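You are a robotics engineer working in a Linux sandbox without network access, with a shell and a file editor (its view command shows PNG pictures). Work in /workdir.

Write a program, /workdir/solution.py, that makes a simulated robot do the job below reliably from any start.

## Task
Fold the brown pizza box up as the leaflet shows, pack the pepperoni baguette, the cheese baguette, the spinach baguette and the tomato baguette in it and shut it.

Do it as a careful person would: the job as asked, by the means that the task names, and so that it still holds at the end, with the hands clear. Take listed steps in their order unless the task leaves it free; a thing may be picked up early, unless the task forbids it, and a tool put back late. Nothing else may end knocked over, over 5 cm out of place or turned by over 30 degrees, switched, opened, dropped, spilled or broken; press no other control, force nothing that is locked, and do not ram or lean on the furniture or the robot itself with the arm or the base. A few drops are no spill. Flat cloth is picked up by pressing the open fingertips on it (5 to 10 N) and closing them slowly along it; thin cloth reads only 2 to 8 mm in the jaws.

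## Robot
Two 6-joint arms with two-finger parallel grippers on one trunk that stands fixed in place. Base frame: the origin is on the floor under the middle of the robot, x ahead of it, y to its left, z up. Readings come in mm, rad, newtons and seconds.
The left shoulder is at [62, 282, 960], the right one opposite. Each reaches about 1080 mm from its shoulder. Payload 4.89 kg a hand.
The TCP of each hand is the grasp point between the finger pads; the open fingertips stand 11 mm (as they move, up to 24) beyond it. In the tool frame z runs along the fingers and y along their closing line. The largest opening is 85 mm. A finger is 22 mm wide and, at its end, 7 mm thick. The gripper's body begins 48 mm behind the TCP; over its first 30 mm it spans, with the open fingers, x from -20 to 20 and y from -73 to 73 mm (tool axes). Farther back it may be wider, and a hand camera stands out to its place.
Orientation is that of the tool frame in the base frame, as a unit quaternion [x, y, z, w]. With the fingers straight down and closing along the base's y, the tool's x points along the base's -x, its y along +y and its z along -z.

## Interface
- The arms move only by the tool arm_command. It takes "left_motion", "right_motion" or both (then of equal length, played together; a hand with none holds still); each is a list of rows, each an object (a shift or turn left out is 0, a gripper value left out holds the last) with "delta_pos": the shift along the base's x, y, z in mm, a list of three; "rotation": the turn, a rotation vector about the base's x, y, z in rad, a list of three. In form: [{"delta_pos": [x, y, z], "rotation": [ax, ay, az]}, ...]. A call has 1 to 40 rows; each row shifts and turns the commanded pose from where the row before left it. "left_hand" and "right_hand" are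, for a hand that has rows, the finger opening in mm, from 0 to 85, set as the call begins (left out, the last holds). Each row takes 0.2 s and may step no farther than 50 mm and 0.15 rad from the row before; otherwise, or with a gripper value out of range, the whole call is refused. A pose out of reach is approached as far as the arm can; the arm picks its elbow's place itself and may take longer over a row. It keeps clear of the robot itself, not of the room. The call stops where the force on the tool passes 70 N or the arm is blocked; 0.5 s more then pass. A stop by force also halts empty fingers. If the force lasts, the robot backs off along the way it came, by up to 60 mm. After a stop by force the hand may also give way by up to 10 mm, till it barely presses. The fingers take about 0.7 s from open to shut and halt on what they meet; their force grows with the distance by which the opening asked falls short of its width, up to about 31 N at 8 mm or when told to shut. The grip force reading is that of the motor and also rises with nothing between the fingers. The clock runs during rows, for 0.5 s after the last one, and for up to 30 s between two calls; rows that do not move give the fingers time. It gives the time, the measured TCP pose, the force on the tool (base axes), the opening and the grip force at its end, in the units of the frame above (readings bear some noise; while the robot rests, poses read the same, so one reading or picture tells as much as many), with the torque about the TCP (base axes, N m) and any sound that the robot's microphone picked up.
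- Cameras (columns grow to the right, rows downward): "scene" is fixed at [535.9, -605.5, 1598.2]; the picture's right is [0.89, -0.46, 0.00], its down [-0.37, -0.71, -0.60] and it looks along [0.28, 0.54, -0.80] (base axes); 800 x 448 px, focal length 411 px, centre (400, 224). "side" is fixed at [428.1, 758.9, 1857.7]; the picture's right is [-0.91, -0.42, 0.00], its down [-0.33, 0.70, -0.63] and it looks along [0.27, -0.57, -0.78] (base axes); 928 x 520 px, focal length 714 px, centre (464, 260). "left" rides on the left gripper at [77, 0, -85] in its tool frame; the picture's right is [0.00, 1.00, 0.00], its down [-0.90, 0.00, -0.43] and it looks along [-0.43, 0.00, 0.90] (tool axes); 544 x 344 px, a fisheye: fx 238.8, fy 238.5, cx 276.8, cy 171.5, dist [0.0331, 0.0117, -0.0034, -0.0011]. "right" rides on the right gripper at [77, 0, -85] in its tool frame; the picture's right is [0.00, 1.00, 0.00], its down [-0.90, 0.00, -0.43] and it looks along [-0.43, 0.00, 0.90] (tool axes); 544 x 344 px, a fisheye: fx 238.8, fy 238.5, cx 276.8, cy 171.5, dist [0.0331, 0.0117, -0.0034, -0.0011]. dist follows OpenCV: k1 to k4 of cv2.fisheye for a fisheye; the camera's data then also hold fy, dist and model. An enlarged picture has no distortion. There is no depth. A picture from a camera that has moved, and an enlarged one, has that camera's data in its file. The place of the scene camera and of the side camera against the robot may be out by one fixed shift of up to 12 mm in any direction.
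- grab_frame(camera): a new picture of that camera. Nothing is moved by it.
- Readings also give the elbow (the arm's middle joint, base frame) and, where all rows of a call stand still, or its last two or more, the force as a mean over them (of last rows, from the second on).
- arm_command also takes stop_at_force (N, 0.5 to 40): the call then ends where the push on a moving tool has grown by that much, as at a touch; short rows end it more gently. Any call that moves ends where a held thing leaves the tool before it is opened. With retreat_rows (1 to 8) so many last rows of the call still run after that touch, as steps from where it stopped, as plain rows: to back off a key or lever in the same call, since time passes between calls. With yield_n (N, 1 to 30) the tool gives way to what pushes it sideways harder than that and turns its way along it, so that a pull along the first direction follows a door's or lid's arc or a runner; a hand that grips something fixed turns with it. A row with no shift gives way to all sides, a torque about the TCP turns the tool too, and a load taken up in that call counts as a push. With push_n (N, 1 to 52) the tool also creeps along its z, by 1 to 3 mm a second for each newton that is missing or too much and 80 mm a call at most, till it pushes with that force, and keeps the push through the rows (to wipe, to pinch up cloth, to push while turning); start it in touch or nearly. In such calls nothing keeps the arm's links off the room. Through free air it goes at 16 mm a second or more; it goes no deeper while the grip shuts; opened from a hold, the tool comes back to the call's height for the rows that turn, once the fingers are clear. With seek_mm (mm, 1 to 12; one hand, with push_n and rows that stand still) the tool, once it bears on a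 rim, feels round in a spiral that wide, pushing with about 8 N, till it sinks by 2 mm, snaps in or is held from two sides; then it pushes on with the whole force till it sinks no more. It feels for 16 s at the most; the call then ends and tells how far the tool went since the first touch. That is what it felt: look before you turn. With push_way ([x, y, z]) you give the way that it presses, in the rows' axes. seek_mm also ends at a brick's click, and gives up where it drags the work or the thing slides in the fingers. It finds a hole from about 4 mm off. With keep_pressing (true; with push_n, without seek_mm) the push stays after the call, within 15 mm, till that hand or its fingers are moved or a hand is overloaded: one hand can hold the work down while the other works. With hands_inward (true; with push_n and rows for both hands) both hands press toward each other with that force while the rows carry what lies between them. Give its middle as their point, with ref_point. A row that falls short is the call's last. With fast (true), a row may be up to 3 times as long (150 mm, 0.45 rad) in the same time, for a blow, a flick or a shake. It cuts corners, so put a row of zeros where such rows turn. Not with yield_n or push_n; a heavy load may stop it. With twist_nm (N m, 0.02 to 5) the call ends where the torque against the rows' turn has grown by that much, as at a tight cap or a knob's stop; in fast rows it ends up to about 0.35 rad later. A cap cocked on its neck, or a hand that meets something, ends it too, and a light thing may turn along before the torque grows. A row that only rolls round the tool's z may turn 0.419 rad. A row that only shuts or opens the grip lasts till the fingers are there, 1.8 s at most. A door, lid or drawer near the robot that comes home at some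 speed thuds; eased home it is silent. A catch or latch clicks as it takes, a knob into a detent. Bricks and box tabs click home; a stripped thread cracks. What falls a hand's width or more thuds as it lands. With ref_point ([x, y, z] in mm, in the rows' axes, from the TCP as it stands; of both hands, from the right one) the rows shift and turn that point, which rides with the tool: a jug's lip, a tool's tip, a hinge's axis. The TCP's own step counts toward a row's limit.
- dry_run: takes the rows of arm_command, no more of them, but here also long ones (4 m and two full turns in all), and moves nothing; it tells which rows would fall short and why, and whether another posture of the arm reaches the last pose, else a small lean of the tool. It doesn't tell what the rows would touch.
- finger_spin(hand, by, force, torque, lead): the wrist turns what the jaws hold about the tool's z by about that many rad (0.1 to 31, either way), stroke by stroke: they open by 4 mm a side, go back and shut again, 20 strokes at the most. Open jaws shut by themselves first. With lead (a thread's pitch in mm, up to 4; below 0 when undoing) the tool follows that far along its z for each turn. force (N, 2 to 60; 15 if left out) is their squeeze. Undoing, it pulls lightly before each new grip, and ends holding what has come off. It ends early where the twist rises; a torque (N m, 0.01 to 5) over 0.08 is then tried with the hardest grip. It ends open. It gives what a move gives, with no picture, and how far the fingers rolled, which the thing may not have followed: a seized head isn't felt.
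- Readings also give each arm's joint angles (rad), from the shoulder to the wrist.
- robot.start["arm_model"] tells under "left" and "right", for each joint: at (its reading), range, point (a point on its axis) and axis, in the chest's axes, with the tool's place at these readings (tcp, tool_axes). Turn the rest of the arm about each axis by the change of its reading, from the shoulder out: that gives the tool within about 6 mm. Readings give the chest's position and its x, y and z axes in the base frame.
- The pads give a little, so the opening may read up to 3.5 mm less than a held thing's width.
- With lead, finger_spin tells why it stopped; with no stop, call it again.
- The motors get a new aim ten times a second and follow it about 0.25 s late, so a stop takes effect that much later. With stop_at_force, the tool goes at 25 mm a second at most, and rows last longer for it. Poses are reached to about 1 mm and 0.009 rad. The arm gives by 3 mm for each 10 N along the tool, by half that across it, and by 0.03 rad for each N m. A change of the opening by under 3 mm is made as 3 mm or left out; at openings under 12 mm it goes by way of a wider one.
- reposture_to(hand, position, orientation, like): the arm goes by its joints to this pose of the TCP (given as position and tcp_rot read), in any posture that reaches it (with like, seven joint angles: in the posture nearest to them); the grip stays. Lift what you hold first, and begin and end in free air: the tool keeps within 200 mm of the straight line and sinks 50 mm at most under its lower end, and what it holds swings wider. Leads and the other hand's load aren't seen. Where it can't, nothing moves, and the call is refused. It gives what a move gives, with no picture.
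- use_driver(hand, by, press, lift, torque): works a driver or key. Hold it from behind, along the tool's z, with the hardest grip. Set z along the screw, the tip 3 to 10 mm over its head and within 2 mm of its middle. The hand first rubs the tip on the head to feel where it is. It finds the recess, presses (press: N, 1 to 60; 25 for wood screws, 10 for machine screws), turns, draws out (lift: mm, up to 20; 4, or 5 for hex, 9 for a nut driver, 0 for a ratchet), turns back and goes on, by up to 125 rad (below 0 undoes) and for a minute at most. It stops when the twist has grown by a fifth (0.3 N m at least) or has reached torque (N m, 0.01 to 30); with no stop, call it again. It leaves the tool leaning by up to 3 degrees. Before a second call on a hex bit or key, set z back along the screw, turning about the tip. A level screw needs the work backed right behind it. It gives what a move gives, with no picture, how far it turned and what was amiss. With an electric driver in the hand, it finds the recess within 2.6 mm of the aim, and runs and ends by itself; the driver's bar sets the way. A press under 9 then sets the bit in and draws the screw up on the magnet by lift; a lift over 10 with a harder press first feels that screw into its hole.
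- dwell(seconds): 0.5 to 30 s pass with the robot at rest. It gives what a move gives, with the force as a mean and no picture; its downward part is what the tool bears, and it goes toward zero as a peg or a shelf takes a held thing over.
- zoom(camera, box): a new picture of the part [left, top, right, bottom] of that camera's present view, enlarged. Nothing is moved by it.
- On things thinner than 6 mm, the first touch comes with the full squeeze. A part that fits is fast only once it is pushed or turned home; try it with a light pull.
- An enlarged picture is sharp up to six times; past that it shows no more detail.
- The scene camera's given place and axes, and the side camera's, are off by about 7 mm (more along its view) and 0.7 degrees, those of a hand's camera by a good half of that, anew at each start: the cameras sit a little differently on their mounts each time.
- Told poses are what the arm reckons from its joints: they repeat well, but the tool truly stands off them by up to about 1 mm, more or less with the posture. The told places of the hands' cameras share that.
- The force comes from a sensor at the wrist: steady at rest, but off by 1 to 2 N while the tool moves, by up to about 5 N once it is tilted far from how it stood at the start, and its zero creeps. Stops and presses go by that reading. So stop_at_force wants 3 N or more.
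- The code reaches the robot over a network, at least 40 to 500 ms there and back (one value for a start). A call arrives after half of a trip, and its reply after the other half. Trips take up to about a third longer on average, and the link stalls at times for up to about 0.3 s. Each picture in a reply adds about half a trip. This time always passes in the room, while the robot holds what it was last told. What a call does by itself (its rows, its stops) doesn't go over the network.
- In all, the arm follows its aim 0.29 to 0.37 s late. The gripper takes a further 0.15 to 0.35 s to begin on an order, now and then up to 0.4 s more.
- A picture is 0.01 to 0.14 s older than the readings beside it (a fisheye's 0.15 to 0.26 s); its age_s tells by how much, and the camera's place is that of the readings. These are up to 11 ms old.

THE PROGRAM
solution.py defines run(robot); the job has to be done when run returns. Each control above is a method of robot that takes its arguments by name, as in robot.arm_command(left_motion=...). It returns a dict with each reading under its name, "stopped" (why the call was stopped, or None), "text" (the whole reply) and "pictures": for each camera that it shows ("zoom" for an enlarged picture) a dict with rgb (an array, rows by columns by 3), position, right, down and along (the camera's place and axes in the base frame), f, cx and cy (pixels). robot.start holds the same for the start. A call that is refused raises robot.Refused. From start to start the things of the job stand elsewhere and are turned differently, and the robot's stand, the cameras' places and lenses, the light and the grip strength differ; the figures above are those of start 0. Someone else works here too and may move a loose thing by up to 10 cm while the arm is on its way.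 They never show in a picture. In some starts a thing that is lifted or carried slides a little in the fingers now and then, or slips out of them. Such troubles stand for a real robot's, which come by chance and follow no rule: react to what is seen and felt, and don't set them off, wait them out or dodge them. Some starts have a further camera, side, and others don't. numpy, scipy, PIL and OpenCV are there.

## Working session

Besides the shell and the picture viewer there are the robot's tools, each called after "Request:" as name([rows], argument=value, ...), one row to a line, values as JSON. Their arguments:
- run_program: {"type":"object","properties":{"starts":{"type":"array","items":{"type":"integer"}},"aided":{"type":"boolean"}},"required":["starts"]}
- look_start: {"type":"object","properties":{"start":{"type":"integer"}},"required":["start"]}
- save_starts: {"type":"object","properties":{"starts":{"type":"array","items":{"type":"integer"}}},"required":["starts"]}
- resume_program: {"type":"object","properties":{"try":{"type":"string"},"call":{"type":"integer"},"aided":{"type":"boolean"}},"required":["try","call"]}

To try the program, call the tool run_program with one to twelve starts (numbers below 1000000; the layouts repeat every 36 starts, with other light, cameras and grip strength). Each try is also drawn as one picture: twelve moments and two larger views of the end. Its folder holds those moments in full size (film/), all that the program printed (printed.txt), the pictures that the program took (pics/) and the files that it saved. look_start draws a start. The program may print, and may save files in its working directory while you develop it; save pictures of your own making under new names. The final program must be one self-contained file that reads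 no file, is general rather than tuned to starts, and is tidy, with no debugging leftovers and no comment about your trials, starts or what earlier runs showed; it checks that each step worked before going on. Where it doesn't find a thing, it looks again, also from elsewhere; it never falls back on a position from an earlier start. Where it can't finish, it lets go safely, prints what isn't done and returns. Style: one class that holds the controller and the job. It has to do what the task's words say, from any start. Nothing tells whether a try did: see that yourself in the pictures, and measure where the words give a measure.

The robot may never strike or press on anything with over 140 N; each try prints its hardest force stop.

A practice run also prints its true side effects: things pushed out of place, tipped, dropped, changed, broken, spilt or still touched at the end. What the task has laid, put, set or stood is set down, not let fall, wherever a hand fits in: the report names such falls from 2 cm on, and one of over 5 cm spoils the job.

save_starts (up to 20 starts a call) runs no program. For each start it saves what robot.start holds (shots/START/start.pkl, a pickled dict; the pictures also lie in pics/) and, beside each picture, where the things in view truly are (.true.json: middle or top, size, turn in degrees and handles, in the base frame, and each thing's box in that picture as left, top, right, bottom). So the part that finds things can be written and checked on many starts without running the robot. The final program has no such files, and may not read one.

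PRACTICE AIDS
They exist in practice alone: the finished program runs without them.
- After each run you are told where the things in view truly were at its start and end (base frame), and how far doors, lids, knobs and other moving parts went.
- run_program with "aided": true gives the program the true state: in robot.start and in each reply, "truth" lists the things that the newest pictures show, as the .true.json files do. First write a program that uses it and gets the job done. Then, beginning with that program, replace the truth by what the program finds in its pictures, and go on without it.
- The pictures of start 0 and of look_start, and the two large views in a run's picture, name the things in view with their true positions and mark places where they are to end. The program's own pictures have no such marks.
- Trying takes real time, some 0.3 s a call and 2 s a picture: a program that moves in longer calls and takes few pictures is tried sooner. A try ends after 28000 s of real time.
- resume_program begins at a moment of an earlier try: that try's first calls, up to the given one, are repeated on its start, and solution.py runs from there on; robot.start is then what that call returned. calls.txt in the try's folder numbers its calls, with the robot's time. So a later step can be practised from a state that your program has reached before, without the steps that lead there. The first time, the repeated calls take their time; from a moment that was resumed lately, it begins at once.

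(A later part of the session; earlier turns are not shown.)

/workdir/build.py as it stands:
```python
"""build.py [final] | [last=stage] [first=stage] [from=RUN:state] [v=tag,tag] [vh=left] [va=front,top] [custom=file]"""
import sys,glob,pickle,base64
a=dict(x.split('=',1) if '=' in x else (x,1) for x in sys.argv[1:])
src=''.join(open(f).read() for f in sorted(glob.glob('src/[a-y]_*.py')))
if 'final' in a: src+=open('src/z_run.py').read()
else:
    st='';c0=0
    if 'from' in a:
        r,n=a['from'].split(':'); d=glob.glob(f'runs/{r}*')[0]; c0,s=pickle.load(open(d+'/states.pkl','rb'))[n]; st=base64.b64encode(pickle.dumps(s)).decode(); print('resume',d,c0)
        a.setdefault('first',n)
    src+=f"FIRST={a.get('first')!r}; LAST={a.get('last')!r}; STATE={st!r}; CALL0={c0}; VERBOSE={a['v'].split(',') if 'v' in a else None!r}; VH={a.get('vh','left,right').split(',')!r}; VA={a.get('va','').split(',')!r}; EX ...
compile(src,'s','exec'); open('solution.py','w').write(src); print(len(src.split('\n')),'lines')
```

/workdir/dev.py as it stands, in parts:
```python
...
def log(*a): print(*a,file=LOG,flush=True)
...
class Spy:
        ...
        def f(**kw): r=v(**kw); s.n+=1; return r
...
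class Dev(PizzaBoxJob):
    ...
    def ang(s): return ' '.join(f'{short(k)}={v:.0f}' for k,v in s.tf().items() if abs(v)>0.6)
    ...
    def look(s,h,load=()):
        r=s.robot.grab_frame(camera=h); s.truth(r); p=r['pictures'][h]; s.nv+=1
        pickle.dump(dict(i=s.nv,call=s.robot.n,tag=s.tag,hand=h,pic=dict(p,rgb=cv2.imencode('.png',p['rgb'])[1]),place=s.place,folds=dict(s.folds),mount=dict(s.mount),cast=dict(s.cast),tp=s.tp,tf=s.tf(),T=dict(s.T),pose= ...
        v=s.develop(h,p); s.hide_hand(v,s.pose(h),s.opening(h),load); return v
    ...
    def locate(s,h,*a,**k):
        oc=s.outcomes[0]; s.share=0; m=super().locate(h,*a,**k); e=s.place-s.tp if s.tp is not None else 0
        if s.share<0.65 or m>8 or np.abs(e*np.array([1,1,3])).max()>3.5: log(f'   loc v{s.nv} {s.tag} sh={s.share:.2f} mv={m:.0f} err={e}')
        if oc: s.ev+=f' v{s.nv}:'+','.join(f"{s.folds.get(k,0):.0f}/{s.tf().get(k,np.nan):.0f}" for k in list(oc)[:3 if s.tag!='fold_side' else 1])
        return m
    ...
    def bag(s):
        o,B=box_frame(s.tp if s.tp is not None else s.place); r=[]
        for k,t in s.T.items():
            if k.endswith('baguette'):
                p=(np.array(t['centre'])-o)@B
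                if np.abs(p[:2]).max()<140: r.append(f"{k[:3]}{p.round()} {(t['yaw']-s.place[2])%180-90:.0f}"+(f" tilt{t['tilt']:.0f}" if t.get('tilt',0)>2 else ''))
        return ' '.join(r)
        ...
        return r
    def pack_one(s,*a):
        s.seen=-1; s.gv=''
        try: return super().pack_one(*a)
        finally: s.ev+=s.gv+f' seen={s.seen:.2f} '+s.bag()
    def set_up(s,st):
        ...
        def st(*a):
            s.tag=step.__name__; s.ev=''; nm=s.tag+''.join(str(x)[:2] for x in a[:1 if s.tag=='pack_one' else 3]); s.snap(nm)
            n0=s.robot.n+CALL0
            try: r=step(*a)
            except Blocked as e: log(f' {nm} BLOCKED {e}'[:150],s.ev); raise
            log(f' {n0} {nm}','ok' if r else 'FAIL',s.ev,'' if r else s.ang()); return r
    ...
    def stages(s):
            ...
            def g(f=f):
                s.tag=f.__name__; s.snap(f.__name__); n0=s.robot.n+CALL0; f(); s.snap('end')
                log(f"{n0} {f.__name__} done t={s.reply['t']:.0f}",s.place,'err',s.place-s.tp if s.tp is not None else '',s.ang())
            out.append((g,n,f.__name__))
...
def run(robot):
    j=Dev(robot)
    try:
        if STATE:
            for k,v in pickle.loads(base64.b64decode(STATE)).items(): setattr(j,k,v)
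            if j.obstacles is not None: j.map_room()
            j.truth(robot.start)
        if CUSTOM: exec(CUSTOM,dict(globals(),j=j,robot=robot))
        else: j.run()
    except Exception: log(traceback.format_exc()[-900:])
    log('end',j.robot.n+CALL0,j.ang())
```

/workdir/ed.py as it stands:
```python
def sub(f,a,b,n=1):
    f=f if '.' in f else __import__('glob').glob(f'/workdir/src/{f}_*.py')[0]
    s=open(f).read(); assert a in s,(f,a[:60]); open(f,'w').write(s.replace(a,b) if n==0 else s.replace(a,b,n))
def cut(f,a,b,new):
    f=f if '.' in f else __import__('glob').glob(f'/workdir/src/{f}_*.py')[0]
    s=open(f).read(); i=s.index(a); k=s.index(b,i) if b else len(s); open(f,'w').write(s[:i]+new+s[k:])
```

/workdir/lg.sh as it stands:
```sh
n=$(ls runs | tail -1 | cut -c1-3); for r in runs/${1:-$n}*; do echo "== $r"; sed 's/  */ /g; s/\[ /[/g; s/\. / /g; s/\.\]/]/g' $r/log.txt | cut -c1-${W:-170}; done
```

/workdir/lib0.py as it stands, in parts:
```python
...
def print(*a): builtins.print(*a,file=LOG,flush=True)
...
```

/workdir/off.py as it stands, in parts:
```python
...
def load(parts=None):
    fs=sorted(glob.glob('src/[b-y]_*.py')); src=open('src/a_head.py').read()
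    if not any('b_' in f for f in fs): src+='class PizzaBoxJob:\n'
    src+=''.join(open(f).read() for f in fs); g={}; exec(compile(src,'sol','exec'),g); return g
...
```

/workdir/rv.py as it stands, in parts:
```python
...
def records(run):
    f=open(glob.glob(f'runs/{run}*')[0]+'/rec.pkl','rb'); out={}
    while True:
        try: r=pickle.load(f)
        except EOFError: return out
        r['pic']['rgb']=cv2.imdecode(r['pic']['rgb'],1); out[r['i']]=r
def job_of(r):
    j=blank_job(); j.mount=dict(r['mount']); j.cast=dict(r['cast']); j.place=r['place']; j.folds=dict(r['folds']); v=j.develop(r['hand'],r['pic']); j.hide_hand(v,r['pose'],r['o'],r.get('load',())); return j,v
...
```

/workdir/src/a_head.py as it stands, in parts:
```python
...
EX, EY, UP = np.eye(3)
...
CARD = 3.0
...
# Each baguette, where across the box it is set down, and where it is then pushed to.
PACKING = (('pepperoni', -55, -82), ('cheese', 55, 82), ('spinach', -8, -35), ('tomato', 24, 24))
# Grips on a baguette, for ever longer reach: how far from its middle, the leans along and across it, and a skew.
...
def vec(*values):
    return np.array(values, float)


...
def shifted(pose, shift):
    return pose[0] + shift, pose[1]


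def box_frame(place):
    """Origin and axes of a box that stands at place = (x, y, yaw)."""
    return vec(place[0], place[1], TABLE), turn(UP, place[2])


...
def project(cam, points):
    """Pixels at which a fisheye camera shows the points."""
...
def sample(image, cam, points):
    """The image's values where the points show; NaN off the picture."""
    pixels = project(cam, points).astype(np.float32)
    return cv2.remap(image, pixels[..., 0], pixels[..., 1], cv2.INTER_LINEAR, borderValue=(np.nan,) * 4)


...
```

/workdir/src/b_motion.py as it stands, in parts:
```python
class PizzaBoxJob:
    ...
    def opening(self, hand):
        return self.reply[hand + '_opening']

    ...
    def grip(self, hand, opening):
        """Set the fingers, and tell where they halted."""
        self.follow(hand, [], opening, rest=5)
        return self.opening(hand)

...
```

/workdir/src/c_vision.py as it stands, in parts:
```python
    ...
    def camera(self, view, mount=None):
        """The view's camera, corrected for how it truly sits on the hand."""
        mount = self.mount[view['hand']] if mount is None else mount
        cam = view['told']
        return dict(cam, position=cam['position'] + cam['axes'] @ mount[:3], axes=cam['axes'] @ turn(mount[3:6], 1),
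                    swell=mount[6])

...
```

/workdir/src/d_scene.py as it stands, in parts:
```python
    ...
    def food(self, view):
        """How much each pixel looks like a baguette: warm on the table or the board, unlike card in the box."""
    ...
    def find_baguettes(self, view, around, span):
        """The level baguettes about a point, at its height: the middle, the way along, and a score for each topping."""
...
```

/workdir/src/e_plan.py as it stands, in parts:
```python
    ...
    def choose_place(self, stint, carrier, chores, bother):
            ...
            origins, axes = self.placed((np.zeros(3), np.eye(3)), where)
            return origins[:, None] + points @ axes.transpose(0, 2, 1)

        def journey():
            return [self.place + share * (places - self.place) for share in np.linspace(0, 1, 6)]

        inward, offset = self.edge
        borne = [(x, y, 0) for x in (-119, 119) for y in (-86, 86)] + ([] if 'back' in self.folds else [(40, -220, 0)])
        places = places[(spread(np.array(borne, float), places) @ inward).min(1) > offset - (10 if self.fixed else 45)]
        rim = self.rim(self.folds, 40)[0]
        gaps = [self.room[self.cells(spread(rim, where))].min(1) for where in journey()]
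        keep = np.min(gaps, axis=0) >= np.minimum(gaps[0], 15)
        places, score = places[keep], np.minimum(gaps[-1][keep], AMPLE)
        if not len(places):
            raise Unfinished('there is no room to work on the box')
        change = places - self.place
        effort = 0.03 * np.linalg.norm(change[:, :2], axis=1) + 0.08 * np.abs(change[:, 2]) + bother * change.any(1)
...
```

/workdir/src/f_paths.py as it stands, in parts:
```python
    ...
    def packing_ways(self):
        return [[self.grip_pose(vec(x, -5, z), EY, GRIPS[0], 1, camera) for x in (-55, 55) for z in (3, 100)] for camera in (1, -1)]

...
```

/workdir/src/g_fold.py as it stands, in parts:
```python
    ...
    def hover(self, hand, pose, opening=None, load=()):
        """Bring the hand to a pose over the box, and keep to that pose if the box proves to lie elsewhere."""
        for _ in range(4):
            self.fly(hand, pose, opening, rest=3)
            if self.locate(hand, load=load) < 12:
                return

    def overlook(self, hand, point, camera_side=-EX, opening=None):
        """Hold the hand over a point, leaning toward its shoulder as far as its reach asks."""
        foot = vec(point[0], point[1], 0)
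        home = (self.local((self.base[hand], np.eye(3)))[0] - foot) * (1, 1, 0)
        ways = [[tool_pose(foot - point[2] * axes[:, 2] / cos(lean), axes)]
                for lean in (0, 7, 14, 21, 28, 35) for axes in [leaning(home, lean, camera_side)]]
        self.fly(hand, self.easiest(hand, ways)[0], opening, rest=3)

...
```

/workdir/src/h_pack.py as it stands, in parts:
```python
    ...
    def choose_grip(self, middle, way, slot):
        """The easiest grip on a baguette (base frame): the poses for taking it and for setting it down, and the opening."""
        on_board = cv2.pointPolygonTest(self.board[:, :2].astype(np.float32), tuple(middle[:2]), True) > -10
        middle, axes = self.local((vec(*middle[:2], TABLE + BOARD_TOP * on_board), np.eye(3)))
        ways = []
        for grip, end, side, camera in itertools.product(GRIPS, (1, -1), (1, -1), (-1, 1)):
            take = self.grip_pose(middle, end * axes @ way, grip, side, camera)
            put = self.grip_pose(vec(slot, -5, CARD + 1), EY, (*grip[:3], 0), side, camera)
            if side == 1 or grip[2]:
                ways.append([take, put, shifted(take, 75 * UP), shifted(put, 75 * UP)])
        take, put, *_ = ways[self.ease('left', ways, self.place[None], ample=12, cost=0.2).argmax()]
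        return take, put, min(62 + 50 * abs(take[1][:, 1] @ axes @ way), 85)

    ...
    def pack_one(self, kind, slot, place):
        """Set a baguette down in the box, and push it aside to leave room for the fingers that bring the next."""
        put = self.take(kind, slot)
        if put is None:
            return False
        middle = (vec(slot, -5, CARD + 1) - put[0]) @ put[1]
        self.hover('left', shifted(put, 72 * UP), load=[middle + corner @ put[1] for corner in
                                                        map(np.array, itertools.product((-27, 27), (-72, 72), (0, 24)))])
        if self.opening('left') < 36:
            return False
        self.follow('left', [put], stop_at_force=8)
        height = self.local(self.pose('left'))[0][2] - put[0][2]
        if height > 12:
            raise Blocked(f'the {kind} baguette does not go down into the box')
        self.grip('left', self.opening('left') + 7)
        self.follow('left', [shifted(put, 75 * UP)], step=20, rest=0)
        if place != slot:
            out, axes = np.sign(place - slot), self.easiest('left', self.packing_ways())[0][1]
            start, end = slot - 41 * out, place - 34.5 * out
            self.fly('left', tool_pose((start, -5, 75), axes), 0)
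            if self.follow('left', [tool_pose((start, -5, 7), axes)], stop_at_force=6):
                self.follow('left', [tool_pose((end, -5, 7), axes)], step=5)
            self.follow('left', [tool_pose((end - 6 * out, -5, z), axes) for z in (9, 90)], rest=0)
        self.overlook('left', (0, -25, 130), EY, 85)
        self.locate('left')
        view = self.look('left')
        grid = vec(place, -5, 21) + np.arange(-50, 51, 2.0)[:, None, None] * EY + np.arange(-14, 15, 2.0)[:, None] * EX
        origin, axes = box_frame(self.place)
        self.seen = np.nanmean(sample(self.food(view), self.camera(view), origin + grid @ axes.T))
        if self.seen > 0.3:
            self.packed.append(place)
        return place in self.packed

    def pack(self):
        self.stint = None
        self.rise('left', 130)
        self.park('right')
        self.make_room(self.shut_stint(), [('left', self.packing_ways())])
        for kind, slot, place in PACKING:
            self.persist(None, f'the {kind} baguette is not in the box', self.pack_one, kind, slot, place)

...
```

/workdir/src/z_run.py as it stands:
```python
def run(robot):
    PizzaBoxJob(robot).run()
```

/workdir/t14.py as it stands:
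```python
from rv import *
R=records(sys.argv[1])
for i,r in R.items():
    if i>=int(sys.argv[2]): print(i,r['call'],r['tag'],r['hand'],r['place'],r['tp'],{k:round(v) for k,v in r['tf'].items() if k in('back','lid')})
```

View /workdir/runs/068_start34/film.png

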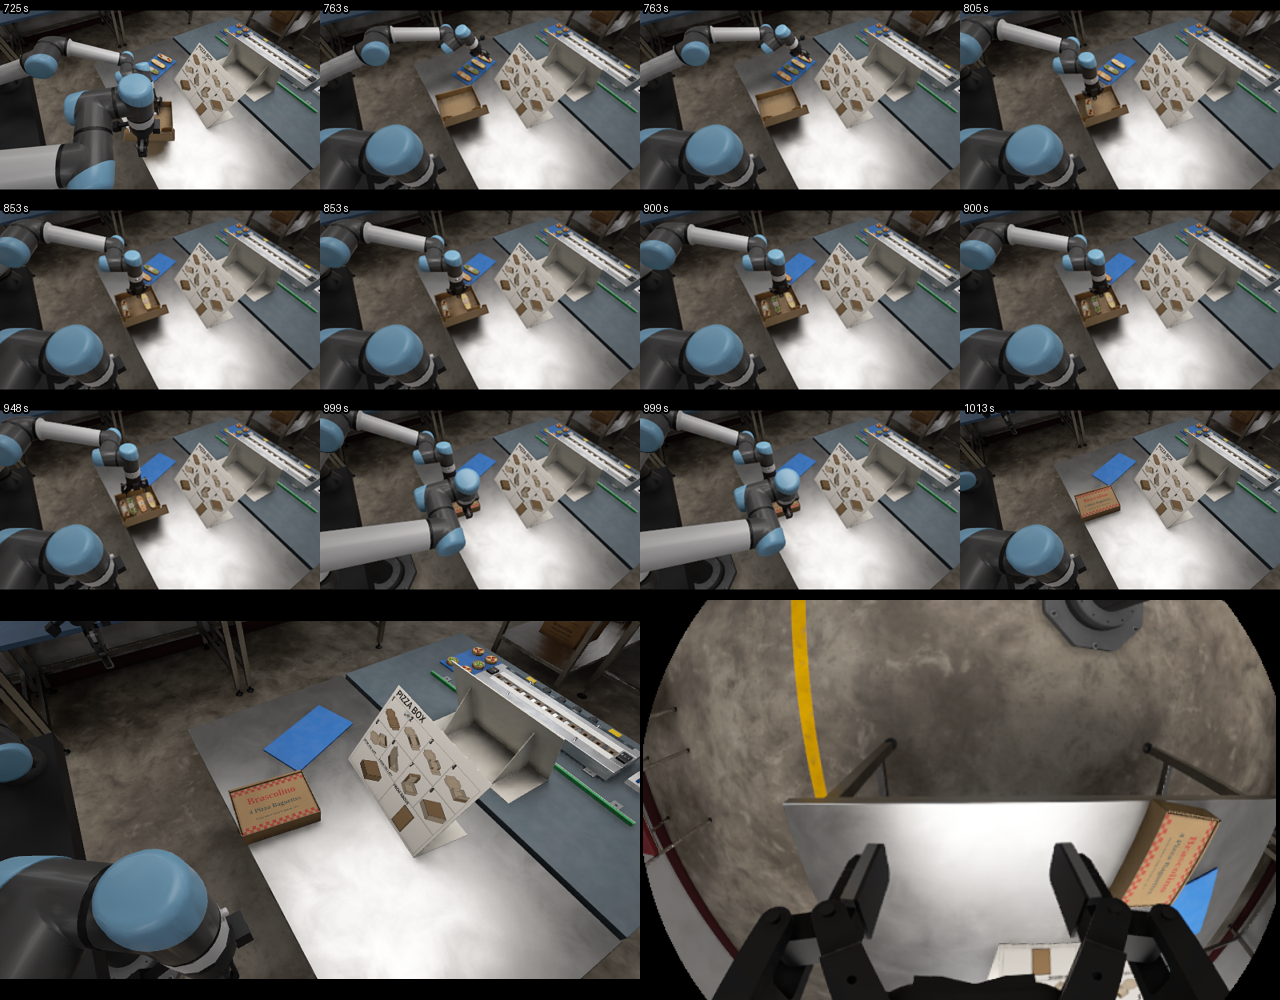

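```bash
cd /workdir
cat > p1.py <<'E'
from ed import *
sub('a',"(('pepperoni', -55, -82), ('cheese', 55, 82), ('spinach', -8, -35), ('tomato', 24, 24))","(('pepperoni', -55, -80), ('cheese', 55, 80), ('spinach', -8, -33), ('tomato', 23.5, 23.5))")
sub('h',"vec(slot, -5, CARD + 1)","vec(slot, -3, CARD + 3)",0)
sub('h',", -5, ",", -3, ",0)
sub('f',"vec(x, -5, z)","vec(x, -3, z)")
sub('h',"self.grip('left', self.opening('left') + 7)","self.grip('left', self.opening('left') + 6)")
sub('e',"offset - (10 if self.fixed else 45)","offset + (5 if 'flap' in self.folds else -10 if self.fixed else -45)")
cut('h',"        middle = (vec(slot","        if self.opening('left') < 36:","""        corners = vec(slot, -3, CARD + 3) + list(itertools.product((-27, 27), (-72, 72), (0, 24)))
        self.hover('left', shifted(put, 70 * UP), load=(corners - put[0]) @ put[1])
""")
cut('h',"        self.overlook('left', (0, -25, 130)","    def pack(self):","""        if self.food_at(place) > 0.3:
            self.packed.append(place)
        return place in self.packed

    def food_at(self, place):
        \"\"\"Look into the box; tell what share of a baguette's place there shows food.\"\"\"
        self.overlook('left', (0, -25, 130), EY, 85)
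        self.locate('left')
        view, (origin, axes) = self.look('left'), box_frame(self.place)
        grid = vec(place, -3, 21) + np.arange(-50, 51, 2.0)[:, None, None] * EY + np.arange(-14, 15, 2.0)[:, None] * EX
        return np.nanmean(sample(self.food(view), self.camera(view), origin + grid @ axes.T))

""")
sub('dev.py',"    def pack_one(s,*a):","    def food_at(s,p):\n        s.seen=super().food_at(p); return s.seen\n    def pack_one(s,*a):")
sub('dev.py',"""s.place,'err',s.place-s.tp if s.tp is not None else '',s.ang())""","""'err',s.place-s.tp if s.tp is not None else '',*([s.place] if f.__name__ in ('survey','shut') else []))""")
sub('dev.py',"log('end',j.robot.n+CALL0,j.ang())","log('end',j.robot.n+CALL0,j.ang(),j.bag() if j.place is not None else '')")
sub('dev.py',"""f' seen={s.seen:.2f} '+s.bag()""","""f' seen={s.seen:.2f} '+(s.bag() if s.seen<0.3 else '')""")
E
python p1.py && python build.py
```

```text
1461 lines
```

Request:
run_program(starts=[27,0,12,18], aided=true)

```text
start 27: the program ran to its end; ended at 410 s after 156 calls; force stops 0; side effects: none; picture: runs/069_start27/film.png
truly, at the start (base frame, mm): brown pizza box middle [818.0, -234.0, 741.0], turned -167.0 degrees; pepperoni baguette middle [643.0, 242.0, 757.0], turned -178.0 degrees; brown pizza box inside top [818.0, -236.0, 743.0], turned -167.0 degrees; cheese baguette middle [643.0, 162.0, 757.0], turned 177.0 degrees; spinach baguette middle [643.0, 82.0, 757.0], turned -179.0 degrees; tomato baguette middle [642.0, 2.0, 757.0], turned 179.0 degrees; baguette board middle [643.0, 122.0, 744.0], turned 180.0 degrees; brown pizza box right back ear middle [701.0, -376.0, 741.0], turned to 0.0 degrees (shut 90.0, open 0.0); brown pizza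 box right side middle [676.0, -266.0, 741.0], turned to 0.0 degrees (shut 90.0, open 0.0); brown pizza box right lid wing middle [736.0, -483.0, 741.0], turned to 0.0 degrees (shut 90.0, open 0.0); brown pizza box back wall middle [843.0, -345.0, 741.0], turned to -0.0 degrees (shut 90.0, open 0.0); brown pizza box right front ear middle [651.0, -157.0, 741.0], turned to -0.0 degrees (shut 90.0, open 0.0); brown pizza box lid middle [867.0, -450.0, 741.0], turned to -0.0 degrees (shut 90.0, open 0.0); brown pizza box front wall middle [793.0, -124.0, 741.0], turned to -0.0 degrees (shut 90.0, open 0.0); brown pizza box wall top middle [787.0, -95.0, 741.0], turned to -0.0 degrees (shut 90.0, open 0.0); brown pizza box inner wall middle [780.0, -66.0, 741.0], turned to -0.0 degrees (shut 90.0, open 0.0)
truly, at the end (base frame, mm): brown pizza box middle [742.0, -263.0, 742.0], turned -140.0 degrees; pepperoni baguette middle [639.0, 250.0, 757.0], turned 177.0 degrees; brown pizza box inside top [743.0, -264.0, 743.0], turned -140.0 degrees; cheese baguette middle [633.0, 170.0, 757.0], turned 172.0 degrees; spinach baguette middle [626.0, 90.0, 757.0], turned 176.0 degrees; tomato baguette middle [619.0, 11.0, 757.0], turned 174.0 degrees; brown pizza box right front ear middle [573.0, -260.0, 768.0], turned to -12.1 degrees (shut 90.0, open 0.0); brown pizza box left back ear middle [871.0, -271.0, 771.0], turned to 77.6 degrees (shut 90.0, open 0.0); brown pizza box right back ear middle [729.0, -390.0, 770.0], turned to 80.1 degrees (shut 90.0, open 0.0); brown pizza box back wall middle [815.0, -349.0, 742.0], turned to 0.0 degrees (shut 90.0, open 0.0); brown pizza box right side middle [650.0, -341.0, 768.0], turned to 86.7 degrees (shut 90.0, open 0.0); brown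 pizza box left side middle [835.0, -184.0, 768.0], turned to 84.1 degrees (shut 90.0, open 0.0); brown pizza box lid middle [885.0, -432.0, 742.0], turned to -0.0 degrees (shut 90.0, open 0.0); brown pizza box front wall middle [668.0, -177.0, 742.0], turned to 0.0 degrees (shut 90.0, open 0.0); brown pizza box wall top middle [649.0, -154.0, 742.0], turned to -0.0 degrees (shut 90.0, open 0.0); brown pizza box inner wall middle [630.0, -132.0, 742.0], turned to -0.0 degrees (shut 90.0, open 0.0)
truly, parts that move: brown pizza box right back ear turns from 90 (shut) to 0 (open) degrees: 0 at the start, -26.9 to 136.2 on the way, 80.1 at the end; brown pizza box right side turns from 90 (shut) to 0 (open) degrees: 0 at the start, 0 to 145.9 on the way, 86.7 at the end; brown pizza box right lid wing turns from 90 (shut) to 0 (open) degrees: 0 at the start, 0 to 0 on the way, -0 at the end; brown pizza box back wall turns from 90 (shut) to 0 (open) degrees: -0 at the start, -0.2 to -0 on the way, 0 at the end; brown pizza box right front ear turns from 90 (shut) to 0 (open) degrees: -0 at the start, -26.9 to -0 on the way, -12.1 at the end; brown pizza box lid turns from 90 (shut) to 0 (open) degrees: -0 at the start, -0 to 0.1 on the way, -0 at the end; brown pizza box front wall turns from 90 (shut) to 0 (open) degrees: -0 at the start, -0 to -0 on the way, 0 at the end; brown pizza box wall top turns from 90 (shut) to 0 (open) degrees: -0 at the start, -0 to -0 on the way, -0 at the end
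Stopped: an ear is not folded in. Not done: the ears, the front wall, the back wall, the lid's wings and flap, packing the baguettes, shutting the box.

start 0: the program ran to its end; ended at 1080 s after 426 calls; force stops 0; side effects: none; picture: runs/069_start0/film.png
truly, at the start (base frame, mm): brown pizza box middle [746.0, -124.0, 741.0], turned -177.0 degrees; pepperoni baguette middle [954.0, 356.0, 757.0], turned 130.0 degrees; brown pizza box inside top [746.0, -125.0, 743.0], turned -177.0 degrees; cheese baguette middle [891.0, 306.0, 757.0], turned 125.0 degrees; spinach baguette middle [829.0, 257.0, 757.0], turned 129.0 degrees; tomato baguette middle [766.0, 207.0, 757.0], turned 127.0 degrees; brown pizza box right side middle [601.0, -131.0, 741.0], turned to 0.0 degrees (shut 90.0, open 0.0); brown pizza box right back ear middle [606.0, -243.0, 741.0], turned to 0.0 degrees (shut 90.0, open 0.0); brown pizza box right front ear middle [595.0, -18.0, 741.0], turned to -0.0 degrees (shut 90.0, open 0.0); brown pizza box right lid wing middle [622.0, -355.0, 741.0], turned to 0.0 degrees (shut 90.0, open 0.0); brown pizza box back wall middle [752.0, -237.0, 741.0], turned to -0.0 degrees (shut 90.0, open 0.0); brown pizza box front wall middle [741.0, -11.0, 741.0], turned to -0.0 degrees (shut 90.0, open 0.0); brown pizza box inner wall middle [738.0, 49.0, 741.0], turned to -0.0 degrees (shut 90.0, open 0.0); brown pizza box wall top middle [739.0, 19.0, 741.0], turned to -0.0 degrees (shut 90.0, open 0.0); baguette board middle [860.0, 281.0, 744.0], turned 128.0 degrees; brown pizza box lid middle [757.0, -345.0, 741.0], turned to 0.0 degrees (shut 90.0, open 0.0)
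truly, at the end (base frame, mm): brown pizza box middle [723.0, -102.0, 741.0], turned -178.0 degrees; pepperoni baguette middle [638.0, -108.0, 752.0], turned 88.0 degrees; brown pizza box inside top [723.0, -104.0, 743.0], turned -178.0 degrees; cheese baguette middle [807.0, -100.0, 752.0], turned 92.0 degrees; spinach baguette middle [684.0, -100.0, 752.0], turned 89.0 degrees; tomato baguette middle [746.0, -104.0, 752.0], turned 92.0 degrees
truly, parts that move: brown pizza box right side turns from 90 (shut) to 0 (open) degrees: 0 at the start, 0 to 147.5 on the way, 89.4 at the end; brown pizza box right back ear turns from 90 (shut) to 0 (open) degrees: 0 at the start, -30.9 to 134.5 on the way, 89.5 at the end; brown pizza box right front ear turns from 90 (shut) to 0 (open) degrees: -0 at the start, -30.9 to 135.8 on the way, 89.6 at the end; brown pizza box right lid wing turns from 90 (shut) to 0 (open) degrees: 0 at the start, 0 to 151.2 on the way, 89.8 at the end; brown pizza box back wall turns from 90 (shut) to 0 (open) degrees: -0 at the start, -0.1 to 90.5 on the way, 87.8 at the end; brown pizza box front wall turns from 90 (shut) to 0 (open) degrees: -0 at the start, -0 to 90.4 on the way, 89.5 at the end; brown pizza box inner wall turns from 90 (shut) to 0 (open) degrees: -0 at the start, -1.1 to 109.1 on the way, 98.9 at the end; brown pizza box wall top turns from 90 (shut) to 0 (open) degrees: -0 at the start, -0 to 97.8 on the way, 80.2 at the end
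The box is folded, packed and shut.

start 12: the program ran to its end; ended at 1180 s after 463 calls; force stops 0; side effects: none; picture: runs/069_start12/film.png
truly, at the start (base frame, mm): brown pizza box middle [770.0, -15.0, 741.0], turned 171.0 degrees; pepperoni baguette middle [857.0, 343.0, 757.0], turned 110.0 degrees; brown pizza box inside top [769.0, -16.0, 743.0], turned 171.0 degrees; cheese baguette middle [781.0, 318.0, 757.0], turned 105.0 degrees; spinach baguette middle [705.0, 294.0, 757.0], turned 109.0 degrees; tomato baguette middle [628.0, 269.0, 757.0], turned 107.0 degrees; brown pizza box lid middle [733.0, -233.0, 741.0], turned to 0.0 degrees (shut 90.0, open 0.0); brown pizza box back wall middle [751.0, -126.0, 741.0], turned to -0.0 degrees (shut 90.0, open 0.0); brown pizza box right lid wing middle [599.0, -214.0, 741.0], turned to 0.0 degrees (shut 90.0, open 0.0); brown pizza box right back ear middle [607.0, -102.0, 741.0], turned to 0.0 degrees (shut 90.0, open 0.0); brown pizza box lid flap middle [716.0, -335.0, 741.0], turned to 0.0 degrees (shut 90.0, open 0.0); brown pizza box left lid wing middle [866.0, -259.0, 741.0], turned to 0.0 degrees (shut 90.0, open 0.0); brown pizza box right side middle [626.0, 9.0, 741.0], turned to 0.0 degrees (shut 90.0, open 0.0); brown pizza box left back ear middle [894.0, -150.0, 741.0], turned to 0.0 degrees (shut 90.0, open 0.0); baguette board middle [743.0, 306.0, 744.0], turned 108.0 degrees; brown pizza box left side middle [913.0, -39.0, 741.0], turned to 0.0 degrees (shut 90.0, open 0.0)
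truly, at the end (base frame, mm): brown pizza box middle [693.0, -93.0, 741.0], turned 157.0 degrees; pepperoni baguette middle [616.0, -65.0, 752.0], turned 67.0 degrees; brown pizza box inside top [693.0, -95.0, 743.0], turned 157.0 degrees; cheese baguette middle [781.0, 318.0, 757.0], turned 105.0 degrees; spinach baguette middle [661.0, -79.0, 752.0], turned 63.0 degrees; tomato baguette middle [769.0, -126.0, 752.0], turned 67.0 degrees; leaflet middle [1069.0, -148.0, 873.0], turned -100.0 degrees; brown pizza box left front ear middle [809.0, -52.0, 769.0], turned to 89.6 degrees (shut 90.0, open 0.0); brown pizza box wall top middle [726.0, -17.0, 795.0], turned to 80.7 degrees (shut 90.0, open 0.0); brown pizza box front wall middle [727.0, -13.0, 768.0], turned to 89.5 degrees (shut 90.0, open 0.0); brown pizza box inner wall middle [724.0, -20.0, 770.0], turned to 98.4 degrees (shut 90.0, open 0.0); brown pizza box left side middle [803.0, -140.0, 768.0], turned to 88.7 degrees (shut 90.0, open 0.0); brown pizza box left back ear middle [743.0, -208.0, 769.0], turned to 84.9 degrees (shut 90.0, open 0.0); baguette board middle [743.0, 306.0, 744.0], turned 108.0 degrees; brown pizza box left lid wing middle [736.0, -287.0, 856.0], turned to 90.0 degrees (shut 90.0, open 0.0); brown pizza box right side middle [583.0, -47.0, 768.0], turned to 88.7 degrees (shut 90.0, open 0.0)
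truly, parts that move: brown pizza box lid turns from 90 (shut) to 0 (open) degrees: 0 at the start, 0 to 22.6 on the way, 13.2 at the end; brown pizza box back wall turns from 90 (shut) to 0 (open) degrees: -0 at the start, -0.3 to 90.4 on the way, 40.1 at the end; brown pizza box right lid wing turns from 90 (shut) to 0 (open) degrees: 0 at the start, -0.2 to 151.2 on the way, 90.2 at the end; brown pizza box right back ear turns from 90 (shut) to 0 (open) degrees: 0 at the start, -26.9 to 136.9 on the way, 84.9 at the end; brown pizza box lid flap turns from 90 (shut) to 0 (open) degrees: 0 at the start, -12.5 to 95.5 on the way, 54.9 at the end; brown pizza box left lid wing turns from 90 (shut) to 0 (open) degrees: 0 at the start, -0.1 to 151.2 on the way, 90 at the end; brown pizza box right side turns from 90 (shut) to 0 (open) degrees: 0 at the start, 0 to 145.9 on the way, 88.7 at the end; brown pizza box left back ear turns from 90 (shut) to 0 (open) degrees: 0 at the start, -22.3 to 133.7 on the way, 84.9 at the end
Stopped: the tomato baguette is not in the box. Not done: packing the baguettes, shutting the box.

start 18: the program ran to its end; ended at 793 s after 359 calls; force stops 0; side effects: none; picture: runs/069_start18/film.png
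truly, at the start (base frame, mm): brown pizza box middle [725.0, -110.0, 741.0], turned 148.0 degrees; pepperoni baguette middle [611.0, 305.0, 757.0], turned -80.0 degrees; brown pizza box inside top [724.0, -111.0, 743.0], turned 148.0 degrees; cheese baguette middle [691.0, 315.0, 757.0], turned -85.0 degrees; spinach baguette middle [770.0, 326.0, 757.0], turned -81.0 degrees; tomato baguette middle [849.0, 336.0, 757.0], turned -83.0 degrees; brown pizza box right side middle [601.0, -34.0, 741.0], turned to 0.0 degrees (shut 90.0, open 0.0); brown pizza box right back ear middle [542.0, -130.0, 741.0], turned to 0.0 degrees (shut 90.0, open 0.0); brown pizza box right front ear middle [659.0, 62.0, 741.0], turned to -0.0 degrees (shut 90.0, open 0.0); brown pizza box back wall middle [666.0, -206.0, 741.0], turned to -0.0 degrees (shut 90.0, open 0.0); brown pizza box right lid wing middle [492.0, -231.0, 741.0], turned to 0.0 degrees (shut 90.0, open 0.0); brown pizza box front wall middle [784.0, -13.0, 741.0], turned to -0.0 degrees (shut 90.0, open 0.0); brown pizza box wall top middle [800.0, 12.0, 741.0], turned to -0.0 degrees (shut 90.0, open 0.0); brown pizza box lid middle [609.0, -299.0, 741.0], turned to -0.0 degrees (shut 90.0, open 0.0); brown pizza box inner wall middle [815.0, 37.0, 741.0], turned to -0.0 degrees (shut 90.0, open 0.0); baguette board middle [730.0, 321.0, 744.0], turned -82.0 degrees
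truly, at the end (base frame, mm): brown pizza box middle [704.0, -89.0, 741.0], turned 155.0 degrees; pepperoni baguette middle [611.0, 305.0, 757.0], turned -80.0 degrees; brown pizza box inside top [703.0, -91.0, 743.0], turned 155.0 degrees; cheese baguette middle [691.0, 315.0, 757.0], turned -85.0 degrees; spinach baguette middle [770.0, 326.0, 757.0], turned -81.0 degrees; tomato baguette middle [849.0, 336.0, 757.0], turned -83.0 degrees; baguette board middle [730.0, 321.0, 744.0], turned -82.0 degrees; brown pizza box right front ear middle [658.0, 25.0, 769.0], turned to 89.6 degrees (shut 90.0, open 0.0); brown pizza box lid flap middle [612.0, -283.0, 929.0], turned to 54.8 degrees (shut 90.0, open 0.0); brown pizza box wall top middle [740.0, -14.0, 795.0], turned to 80.5 degrees (shut 90.0, open 0.0); brown pizza box front wall middle [741.0, -11.0, 768.0], turned to 89.5 degrees (shut 90.0, open 0.0); brown pizza box inner wall middle [738.0, -17.0, 770.0], turned to 98.6 degrees (shut 90.0, open 0.0); brown pizza box right side middle [596.0, -38.0, 768.0], turned to 88.7 degrees (shut 90.0, open 0.0)
truly, parts that move: brown pizza box right side turns from 90 (shut) to 0 (open) degrees: 0 at the start, 0 to 146.5 on the way, 88.7 at the end; brown pizza box right back ear turns from 90 (shut) to 0 (open) degrees: 0 at the start, -27.9 to 135.5 on the way, 84.9 at the end; brown pizza box right front ear turns from 90 (shut) to 0 (open) degrees: -0 at the start, -27.9 to 136.6 on the way, 89.6 at the end; brown pizza box back wall turns from 90 (shut) to 0 (open) degrees: -0 at the start, -0 to 90.5 on the way, 40.3 at the end; brown pizza box right lid wing turns from 90 (shut) to 0 (open) degrees: 0 at the start, 0 to 152.5 on the way, 86.4 at the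 end; brown pizza box front wall turns from 90 (shut) to 0 (open) degrees: -0 at the start, -0 to 90.2 on the way, 89.5 at the end; brown pizza box wall top turns from 90 (shut) to 0 (open) degrees: -0 at the start, -0 to 97.8 on the way, 80.5 at the end; brown pizza box lid turns from 90 (shut) to 0 (open) degrees: -0 at the start, -0 to 23.5 on the way, 14 at the end
Stopped: the pepperoni baguette is not in the box. Not done: packing the baguettes, shutting the box.
```

```bash
cd /workdir; W=200 sh lg.sh
```

```text
== runs/069_start0
0 survey done t=17 err [2.8 5.5 -0.1] [748.8 -118.3 3 ]
12 calibrate_hands done t=54 err [-0.2 -0.1 -0.1]
 31 fold_side-1 ok edge[2.6 0 -2 ] pre=5.0 v17:88/87 
 plan [750.4 -123.8 3.2]->[750.4 -123.8 -3.8] v=160 m=35 [] 1.6s
 66 fold_side1 ok edge[-0.9 0 1 ] pre=4.6 v22:88/86 
26 fold_sides done t=204 err [0.3 0.3 -0.1]
 81 fold_earri1-1 ok v24:80/77 
 90 fold_earri-1-1 ok v26:80/79 
 plan [749.4 -123.1 -4.1]->[749.4 -123.1 2.9] v=159 m=34 [] 0.9s
 117 fold_earle-11 ok v31:80/80 
 126 fold_earle11 ok v33:80/78 
81 fold_ears done t=356 err [0.1 0.8 -0.1]
 135 raise_front ok edge[0 -2.1 1.2] pre=4.9 v35:40/43,50/45 
 175 heard: click, click
 151 lock_front ok H 
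135 fold_front done t=452 err [-0.8 0.3 -0.1]
 186 raise_lid ok edge[0 -0.6 0.9] pre=3.6 v39:39/40,15/14 
178 fold_back done t=531 err [0.4 -0 0 ]
 215 fold_wing-1 ok v42:39/40,15/14 v44:39/40,18/30,90/90 
 plan [751.9 -125.2 3.4]->[751.9 -125.2 -24.6] v=161 m=35 [] 0.6s
 260 fold_wing1 ok v49:38/39,17/16 v51:38/40,19/23,92/92 
 plan [749.7 -125.7 -25.9]->[749.7 -125.7 -25.9] v=159 m=20 [] 0.5s
 295 fold_flap ok v54:38/40,19/23 v56:36/39,20/16,58/55 
207 fold_lid done t=781 err [-1.1 -0.9 -0 ]
 plan [749.3 -126.9 -25.8]->[724.3 -101.9 2.2] v=133 m=35 [35] 0.3s
 325 pack_onepe ok lean=0 o=62 m=3 pep e=-0,0,2 seen=0.74 
 345 pack_onech ok lean=0 o=62 m=3 che e=-1,-1,1 seen=0.88 
 365 pack_onesp ok lean=15 o=62 m=5 spi e=-1,-0,0 seen=0.95 
 385 pack_oneto ok lean=0 o=62 m=3 tom e=1,-0,-1 seen=0.54 
312 pack done t=1010 err [-1.6 -0.1 0 ]
 401 lower_lid ok v80:34/38,21/16 H v81:89/88,92/93,87/87 
401 shut done t=1080 err [-2.4 -0.2 -0 ] [720.6 -102.2 2 ]
end 426 s-=89 s+=89 e-+=90 e++=90 e--=90 e+-=90 front=90 top=80 inner=99 back=88 lid=93 flap=87 w-=90 w+=91 pep[-85 -3 12] -4 che[84 -1 12] 0 spi[-39 3 12] -3 tom[23 -3 12] 0
== runs/069_start12
0 survey done t=18 err [-3.3 -2.2 -0.8] [766.4 -16.9 -10.5]
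12 calibrate_hands done t=57 err [-1.2 -1.4 -0 ]
 31 fold_side-1 ok edge[3.2 0 -0.1] pre=4.2 v17:89/86 
 plan [770.9 -15.7 -8.8]->[720.9 -65.7 -15.8] v=190 m=35 [] 1.4s
 66 fold_side1 ok edge[-0.3 0 -0.3] pre=4.5 v22:86/86 
26 fold_sides done t=212 err [-1.4 -0.7 0.1]
 81 fold_earri1-1 ok v24:80/78 
 90 fold_earri-1-1 ok v26:80/80 
 plan [719 -62.2 -15.4]->[694 -87.2 -8.4] v=164 m=34 [] 1.4s
 117 fold_earle-11 ok v31:80/80 
 126 fold_earle11 ok v33:80/78 
81 fold_ears done t=370 err [-2.4 0.4 -0 ]
 135 raise_front ok edge[0 0.2 0.8] pre=5.1 v35:40/43,51/45 
 150 lock_front FAIL H s-=89 s+=89 e-+=90 e++=90 e--=80 e+-=78 front=90 top=77 inner=102
 212 heard: click, click
 197 lock_front ok 
135 fold_front done t=543 err [-1.6 0.5 -0.4]
 223 raise_lid ok edge[0 -0.4 0 ] pre=3.4 v39:41/41,12/13 
215 fold_back done t=626 err [-2.2 -0.9 0.1]
 plan [695.8 -89.7 -7.8]->[695.8 -89.7 6.2] v=165 m=35 [] 0.7s
 262 fold_wing-1 ok v44:39/40,13/13 v46:41/41,14/21,91/90 
 plan [694.9 -92.4 6.8]->[694.9 -92.4 -21.2] v=165 m=35 [] 0.6s
 307 fold_wing1 ok v51:40/40,13/13 v53:41/42,14/20,91/90 
 plan [691.7 -94 -22.7]->[691.7 -94 -22.7] v=161 m=20 [] 0.7s
 342 fold_flap ok v56:41/42,14/20 v58:37/40,17/14,55/55 
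244 fold_lid done t=908 err [-2.3 -0.1 0.2]
 loc v61 pack_one sh=0.78 mv=5 err=[-1 2.3 1.5]
 362 pack_onepe ok lean=0 o=62 m=3 pep e=1,-1,1 seen=0.74 
 382 pack_onech ok lean=0 o=62 m=3 tom e=1,-2,1 seen=0.58 
 402 pack_onesp ok lean=0 o=62 m=3 spi e=0,-1,-1 seen=0.96 
 433 pack_one left (row 27: joint 3 at its end (1 is at the shoulder); short by 4.0 mm and 0.0 rad) m [-12, 35]
 pack_oneto BLOCKED the left hand fell short of its aim lean=36 o=85 m=-48 tom e=147,-221,8 seen=-1.00 pep[-82 -4 12] -0 spi[-35 1 12] -4 tom[83 -0 12] -0
 444 pack_one left (row 27: joint 3 at its end (1 is at the shoulder); short by 31.0 mm and 0.035 rad) m [-19, 35]
 pack_oneto BLOCKED the left hand fell short of its aim lean=36 o=85 m=-52 tom e=138,-221,8 seen=-1.00 pep[-82 -4 12] -0 spi[-35 1 12] -4 tom[83 -0 12] -0
 455 pack_one left (row 28: joint 3 at its end (1 is at the shoulder); short by 38.0 mm and 0.035 rad) m [-12, 35]
 pack_oneto BLOCKED the left hand fell short of its aim lean=36 o=85 m=-48 tom e=147,-221,8 seen=-1.00 pep[-82 -4 12] -0 spi[-35 1 12] -4 tom[83 -0 12] -0
end 463 s-=89 s+=89 e-+=90 e++=90 e--=85 e+-=85 front=90 top=81 inner=98 back=40 lid=13 flap=55 w-=90 w+=90 pep[-82 -4 12] -0 spi[-35 1 12] -4 tom[83 -0 12] -0
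== runs/069_start18
0 survey done t=16 err [-4.9 -4.6 -0.4] [719.7 -114.8 -31.9]
12 calibrate_hands done t=51 err [-1.1 -0.4 -0.4]
 31 fold_side-1 ok edge[4.2 0 -0.3] pre=4.7 v17:88/87 
 56 fold_side1 ok edge[-0.2 0 -0.1] pre=5.4 v20:88/86 
26 fold_sides done t=156 err [-0.3 0.7 -0.4]
 71 fold_earri1-1 ok v22:80/78 
 80 fold_earri-1-1 ok v24:80/80 
 plan [727.5 -109.9 -31.2]->[727.5 -109.9 3.8] v=198 m=34 [] 1.3s
 107 fold_earle-11 ok v29:80/80 
 116 fold_earle11 ok v31:80/78 
71 fold_ears done t=300 err [-1.1 -0.3 -0.3]
 125 raise_front ok edge[0 -2.2 2.1] pre=5.2 v33:42/43,47/44 
 179 heard: click, click
 141 lock_front ok H H 
125 fold_front done t=404 err [-1.7 -0.7 -0.5]
 189 raise_lid ok edge[0 -0.7 -0 ] pre=3.7 v37:40/41,14/13 
181 fold_back done t=478 err [-0.2 0.1 -0.3]
 218 fold_wing-1 ok v40:40/41,14/13 v42:40/41,15/23,87/87 
 plan [731.3 -113.9 3.6]->[731.3 -113.9 -24.4] v=202 m=35 [] 0.8s
 263 fold_wing1 ok v47:39/40,16/14 v49:40/42,16/24,91/90 
 plan [729.4 -114.4 -25.5]->[729.4 -114.4 -25.5] v=200 m=20 [] 0.6s
 298 fold_flap ok v52:40/42,16/24 v54:40/41,15/14,57/55 
210 fold_lid done t=709 err [-1 -1.2 -0.3]
 plan [729.4 -115 -25.4]->[704.4 -90 -25.4] v=175 m=35 [35] 0.4s
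 328 pack_onepe FAIL lean=0 o=62 m=3 che e=-39,38,-89 seen=-1.00 s-=89 s+=89 e-+=90 e++=90 e--=85 e+-=85 front=90 top=80 inner=99 back=40 lid=14 flap=55 w-=86 w+=90
 337 pack_onepe FAIL lean=0 o=62 m=3 che e=-39,38,-89 seen=-1.00 s-=89 s+=89 e-+=90 e++=90 e--=85 e+-=85 front=90 top=80 inner=99 back=40 lid=14 flap=55 w-=86 w+=90
 346 pack_onepe FAIL lean=0 o=62 m=3 che e=-39,38,-89 seen=-1.00 s-=89 s+=89 e-+=90 e++=90 e--=85 e+-=85 front=90 top=80 inner=99 back=40 lid=14 flap=55 w-=86 w+=90
end 359 s-=89 s+=89 e-+=90 e++=90 e--=85 e+-=85 front=90 top=80 inner=99 back=40 lid=14 flap=55 w-=86 w+=90 
== runs/069_start27
0 survey done t=18 err [-0.5 -5.8 -0.5] [817.5 -240.3 12.3]
12 calibrate_hands done t=56 err [-0.4 -0.5 -0.3]
 31 fold_side-1 ok edge[2.1 0 -0.1] pre=3.9 v17:88/86 
 plan [819.9 -234.7 12.8]->[769.9 -259.7 5.8] v=129 m=35 [] 1.0s
 65 fold_side1 ok edge[-0.3 0 -0 ] pre=5.1 v22:88/86 
26 fold_sides done t=210 err [-0.2 -0.5 -0.1]
 80 fold_earri1-1 ok v24:80/78 
 89 fold_earri-1-1 ok v26:80/80 
 plan [767.3 -260.3 6.2]->[717.3 -260.3 34.2] v=91 m=34 [] 1.5s
 plan [716.1 -262.1 33.4]->[741.1 -262.1 40.4] v=107 m=17 [] 1.1s
 plan [738.7 -262.7 40.3]->[738.7 -262.7 40.3] v=104 m=18 [] 1.2s
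 126 fold_ear left (row 22: the arm would meet the other arm; short by 19.0 mm and 0.0 rad) m [-9, -9]
 fold_earle-11 BLOCKED the left hand fell short of its aim 
 128 fold_ear left (row 1: the arm would meet the other arm; short by 22.0 mm and 0.0 rad) m [-14, -14]
 plan [738.1 -259.9 40.3]->[738.1 -259.9 40.3] v=106 m=19 [] 1.3s
 137 fold_ear left (row 22: the arm would meet the other arm; short by 19.0 mm and 0.0 rad) m [-13, -13]
 fold_earle-11 BLOCKED the left hand fell short of its aim 
 139 fold_ear left (row 1: the arm would meet the other arm; short by 24.0 mm and 0.0 rad) m [-15, -15]
 plan [738.9 -260.5 40.2]->[738.9 -260.5 40.2] v=106 m=20 [] 1.1s
 148 fold_ear left (row 22: the arm would meet the other arm; short by 18.0 mm and 0.0 rad) m [-12, -12]
 fold_earle-11 BLOCKED the left hand fell short of its aim 
 150 fold_ear left (row 1: the arm would meet the other arm; short by 23.0 mm and 0.0 rad) m [-16, -16]
end 156 s-=87 s+=84 e-+=-12 e++=-9 e--=80 e+-=78 
```

```bash
cd /workdir && cat > t17.py <<'E'
from rv import *
tiles=[]
for a in sys.argv[1:]:
    run,i=a.split(':'); R=records(run); r=R[int(i)]; j,v=job_of(r); st=pickle.load(open(glob.glob(f'runs/{run}*')[0]+'/states.pkl','rb'))['end'][1]; j.edge=st['edge']; j.board=st['board']
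    f=j.food(v); im=r['pic']['rgb'][:,:,::-1].copy(); found=j.find_baguettes(v,j.board.mean(0)+12*UP,330)
    for m,w,s in found:
        p=project(j.camera(v),np.array([m-65*w,m+65*w])).astype(int); cv2.line(im,tuple(p[0]),tuple(p[1]),(0,255,255),1)
        print(a,m[:2].round(),{k[:3]:round(float(x),2) for k,x in s.items()})
    tiles.append(np.hstack([im,cv2.cvtColor((f*255).astype(np.uint8),cv2.COLOR_GRAY2BGR)]))
cv2.imwrite('v/a.png',np.vstack(tiles))
E
python t14.py 069_start18 55 | cut -c1-40 | tr '\n' ';'; python t14.py 069_start12 59 | cut -c1-20| tr '\n' ';'; python t17.py 069_start18:58 069_start12:64
```

```text
55 321 pack left [ 729.39 -115.    -25.4;56 328 pack left [704.39 -90.   -25.41] ;57 330 pack_one left [703.27 -90.88 -25.;58 332 pack_one left [703.27 -90.88 -25.;59 339 pack_one left [703.27 -90.88 -25.;60 341 pack_one left [703.27 -90.88 -25.;61 348 pack_one left [703.27 -90.88 -25.;62 350 pack_one left [703.27 -90.88 -25.;59 364 pack_one left;60 366 pack_one left;61 372 pack_one left;62 381 pack_one left;63 382 pack_one left;64 384 pack_one left;65 386 pack_one left;66 392 pack_one left;67 401 pack_one left;68 402 pack_one left;69 404 pack_one left;70 406 pack_one left;71 408 pack_one left;72 410 pack_one left;73 416 pack_one left;74 425 pack_one left;75 426 pack_one left;76 428 pack_one left;77 430 pack_one left;78 432 pack_one left;79 439 pack_one left;80 441 pack_one left;81 443 pack_one left;82 450 pack_one left;83 452 pack_one left;84 454 pack_one left;069_start18:58 [612. 303.] {'pep': 0.81, 'che': -0.31, 'spi': 0.12, 'tom': 0.19}
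069_start18:58 [760. 333.] {'pep': 0.0, 'che': -0.46, 'spi': 0.46, 'tom': 0.0}
069_start18:58 [690. 315.] {'pep': 0.18, 'che': -0.02, 'spi': 0.0, 'tom': 0.02}
069_start18:58 [648. 349.] {'pep': 0.87, 'che': -0.41, 'spi': 0.28, 'tom': 0.13}
069_start12:64 [628. 266.] {'pep': 0.72, 'che': -0.09, 'spi': 0.0, 'tom': 0.09}
069_start12:64 [654. 318.] {'pep': 0.65, 'che': -0.57, 'spi': 0.52, 'tom': 0.05}
069_start12:64 [704. 292.] {'pep': 0.0, 'che': -0.58, 'spi': 0.58, 'tom': 0.0}
```

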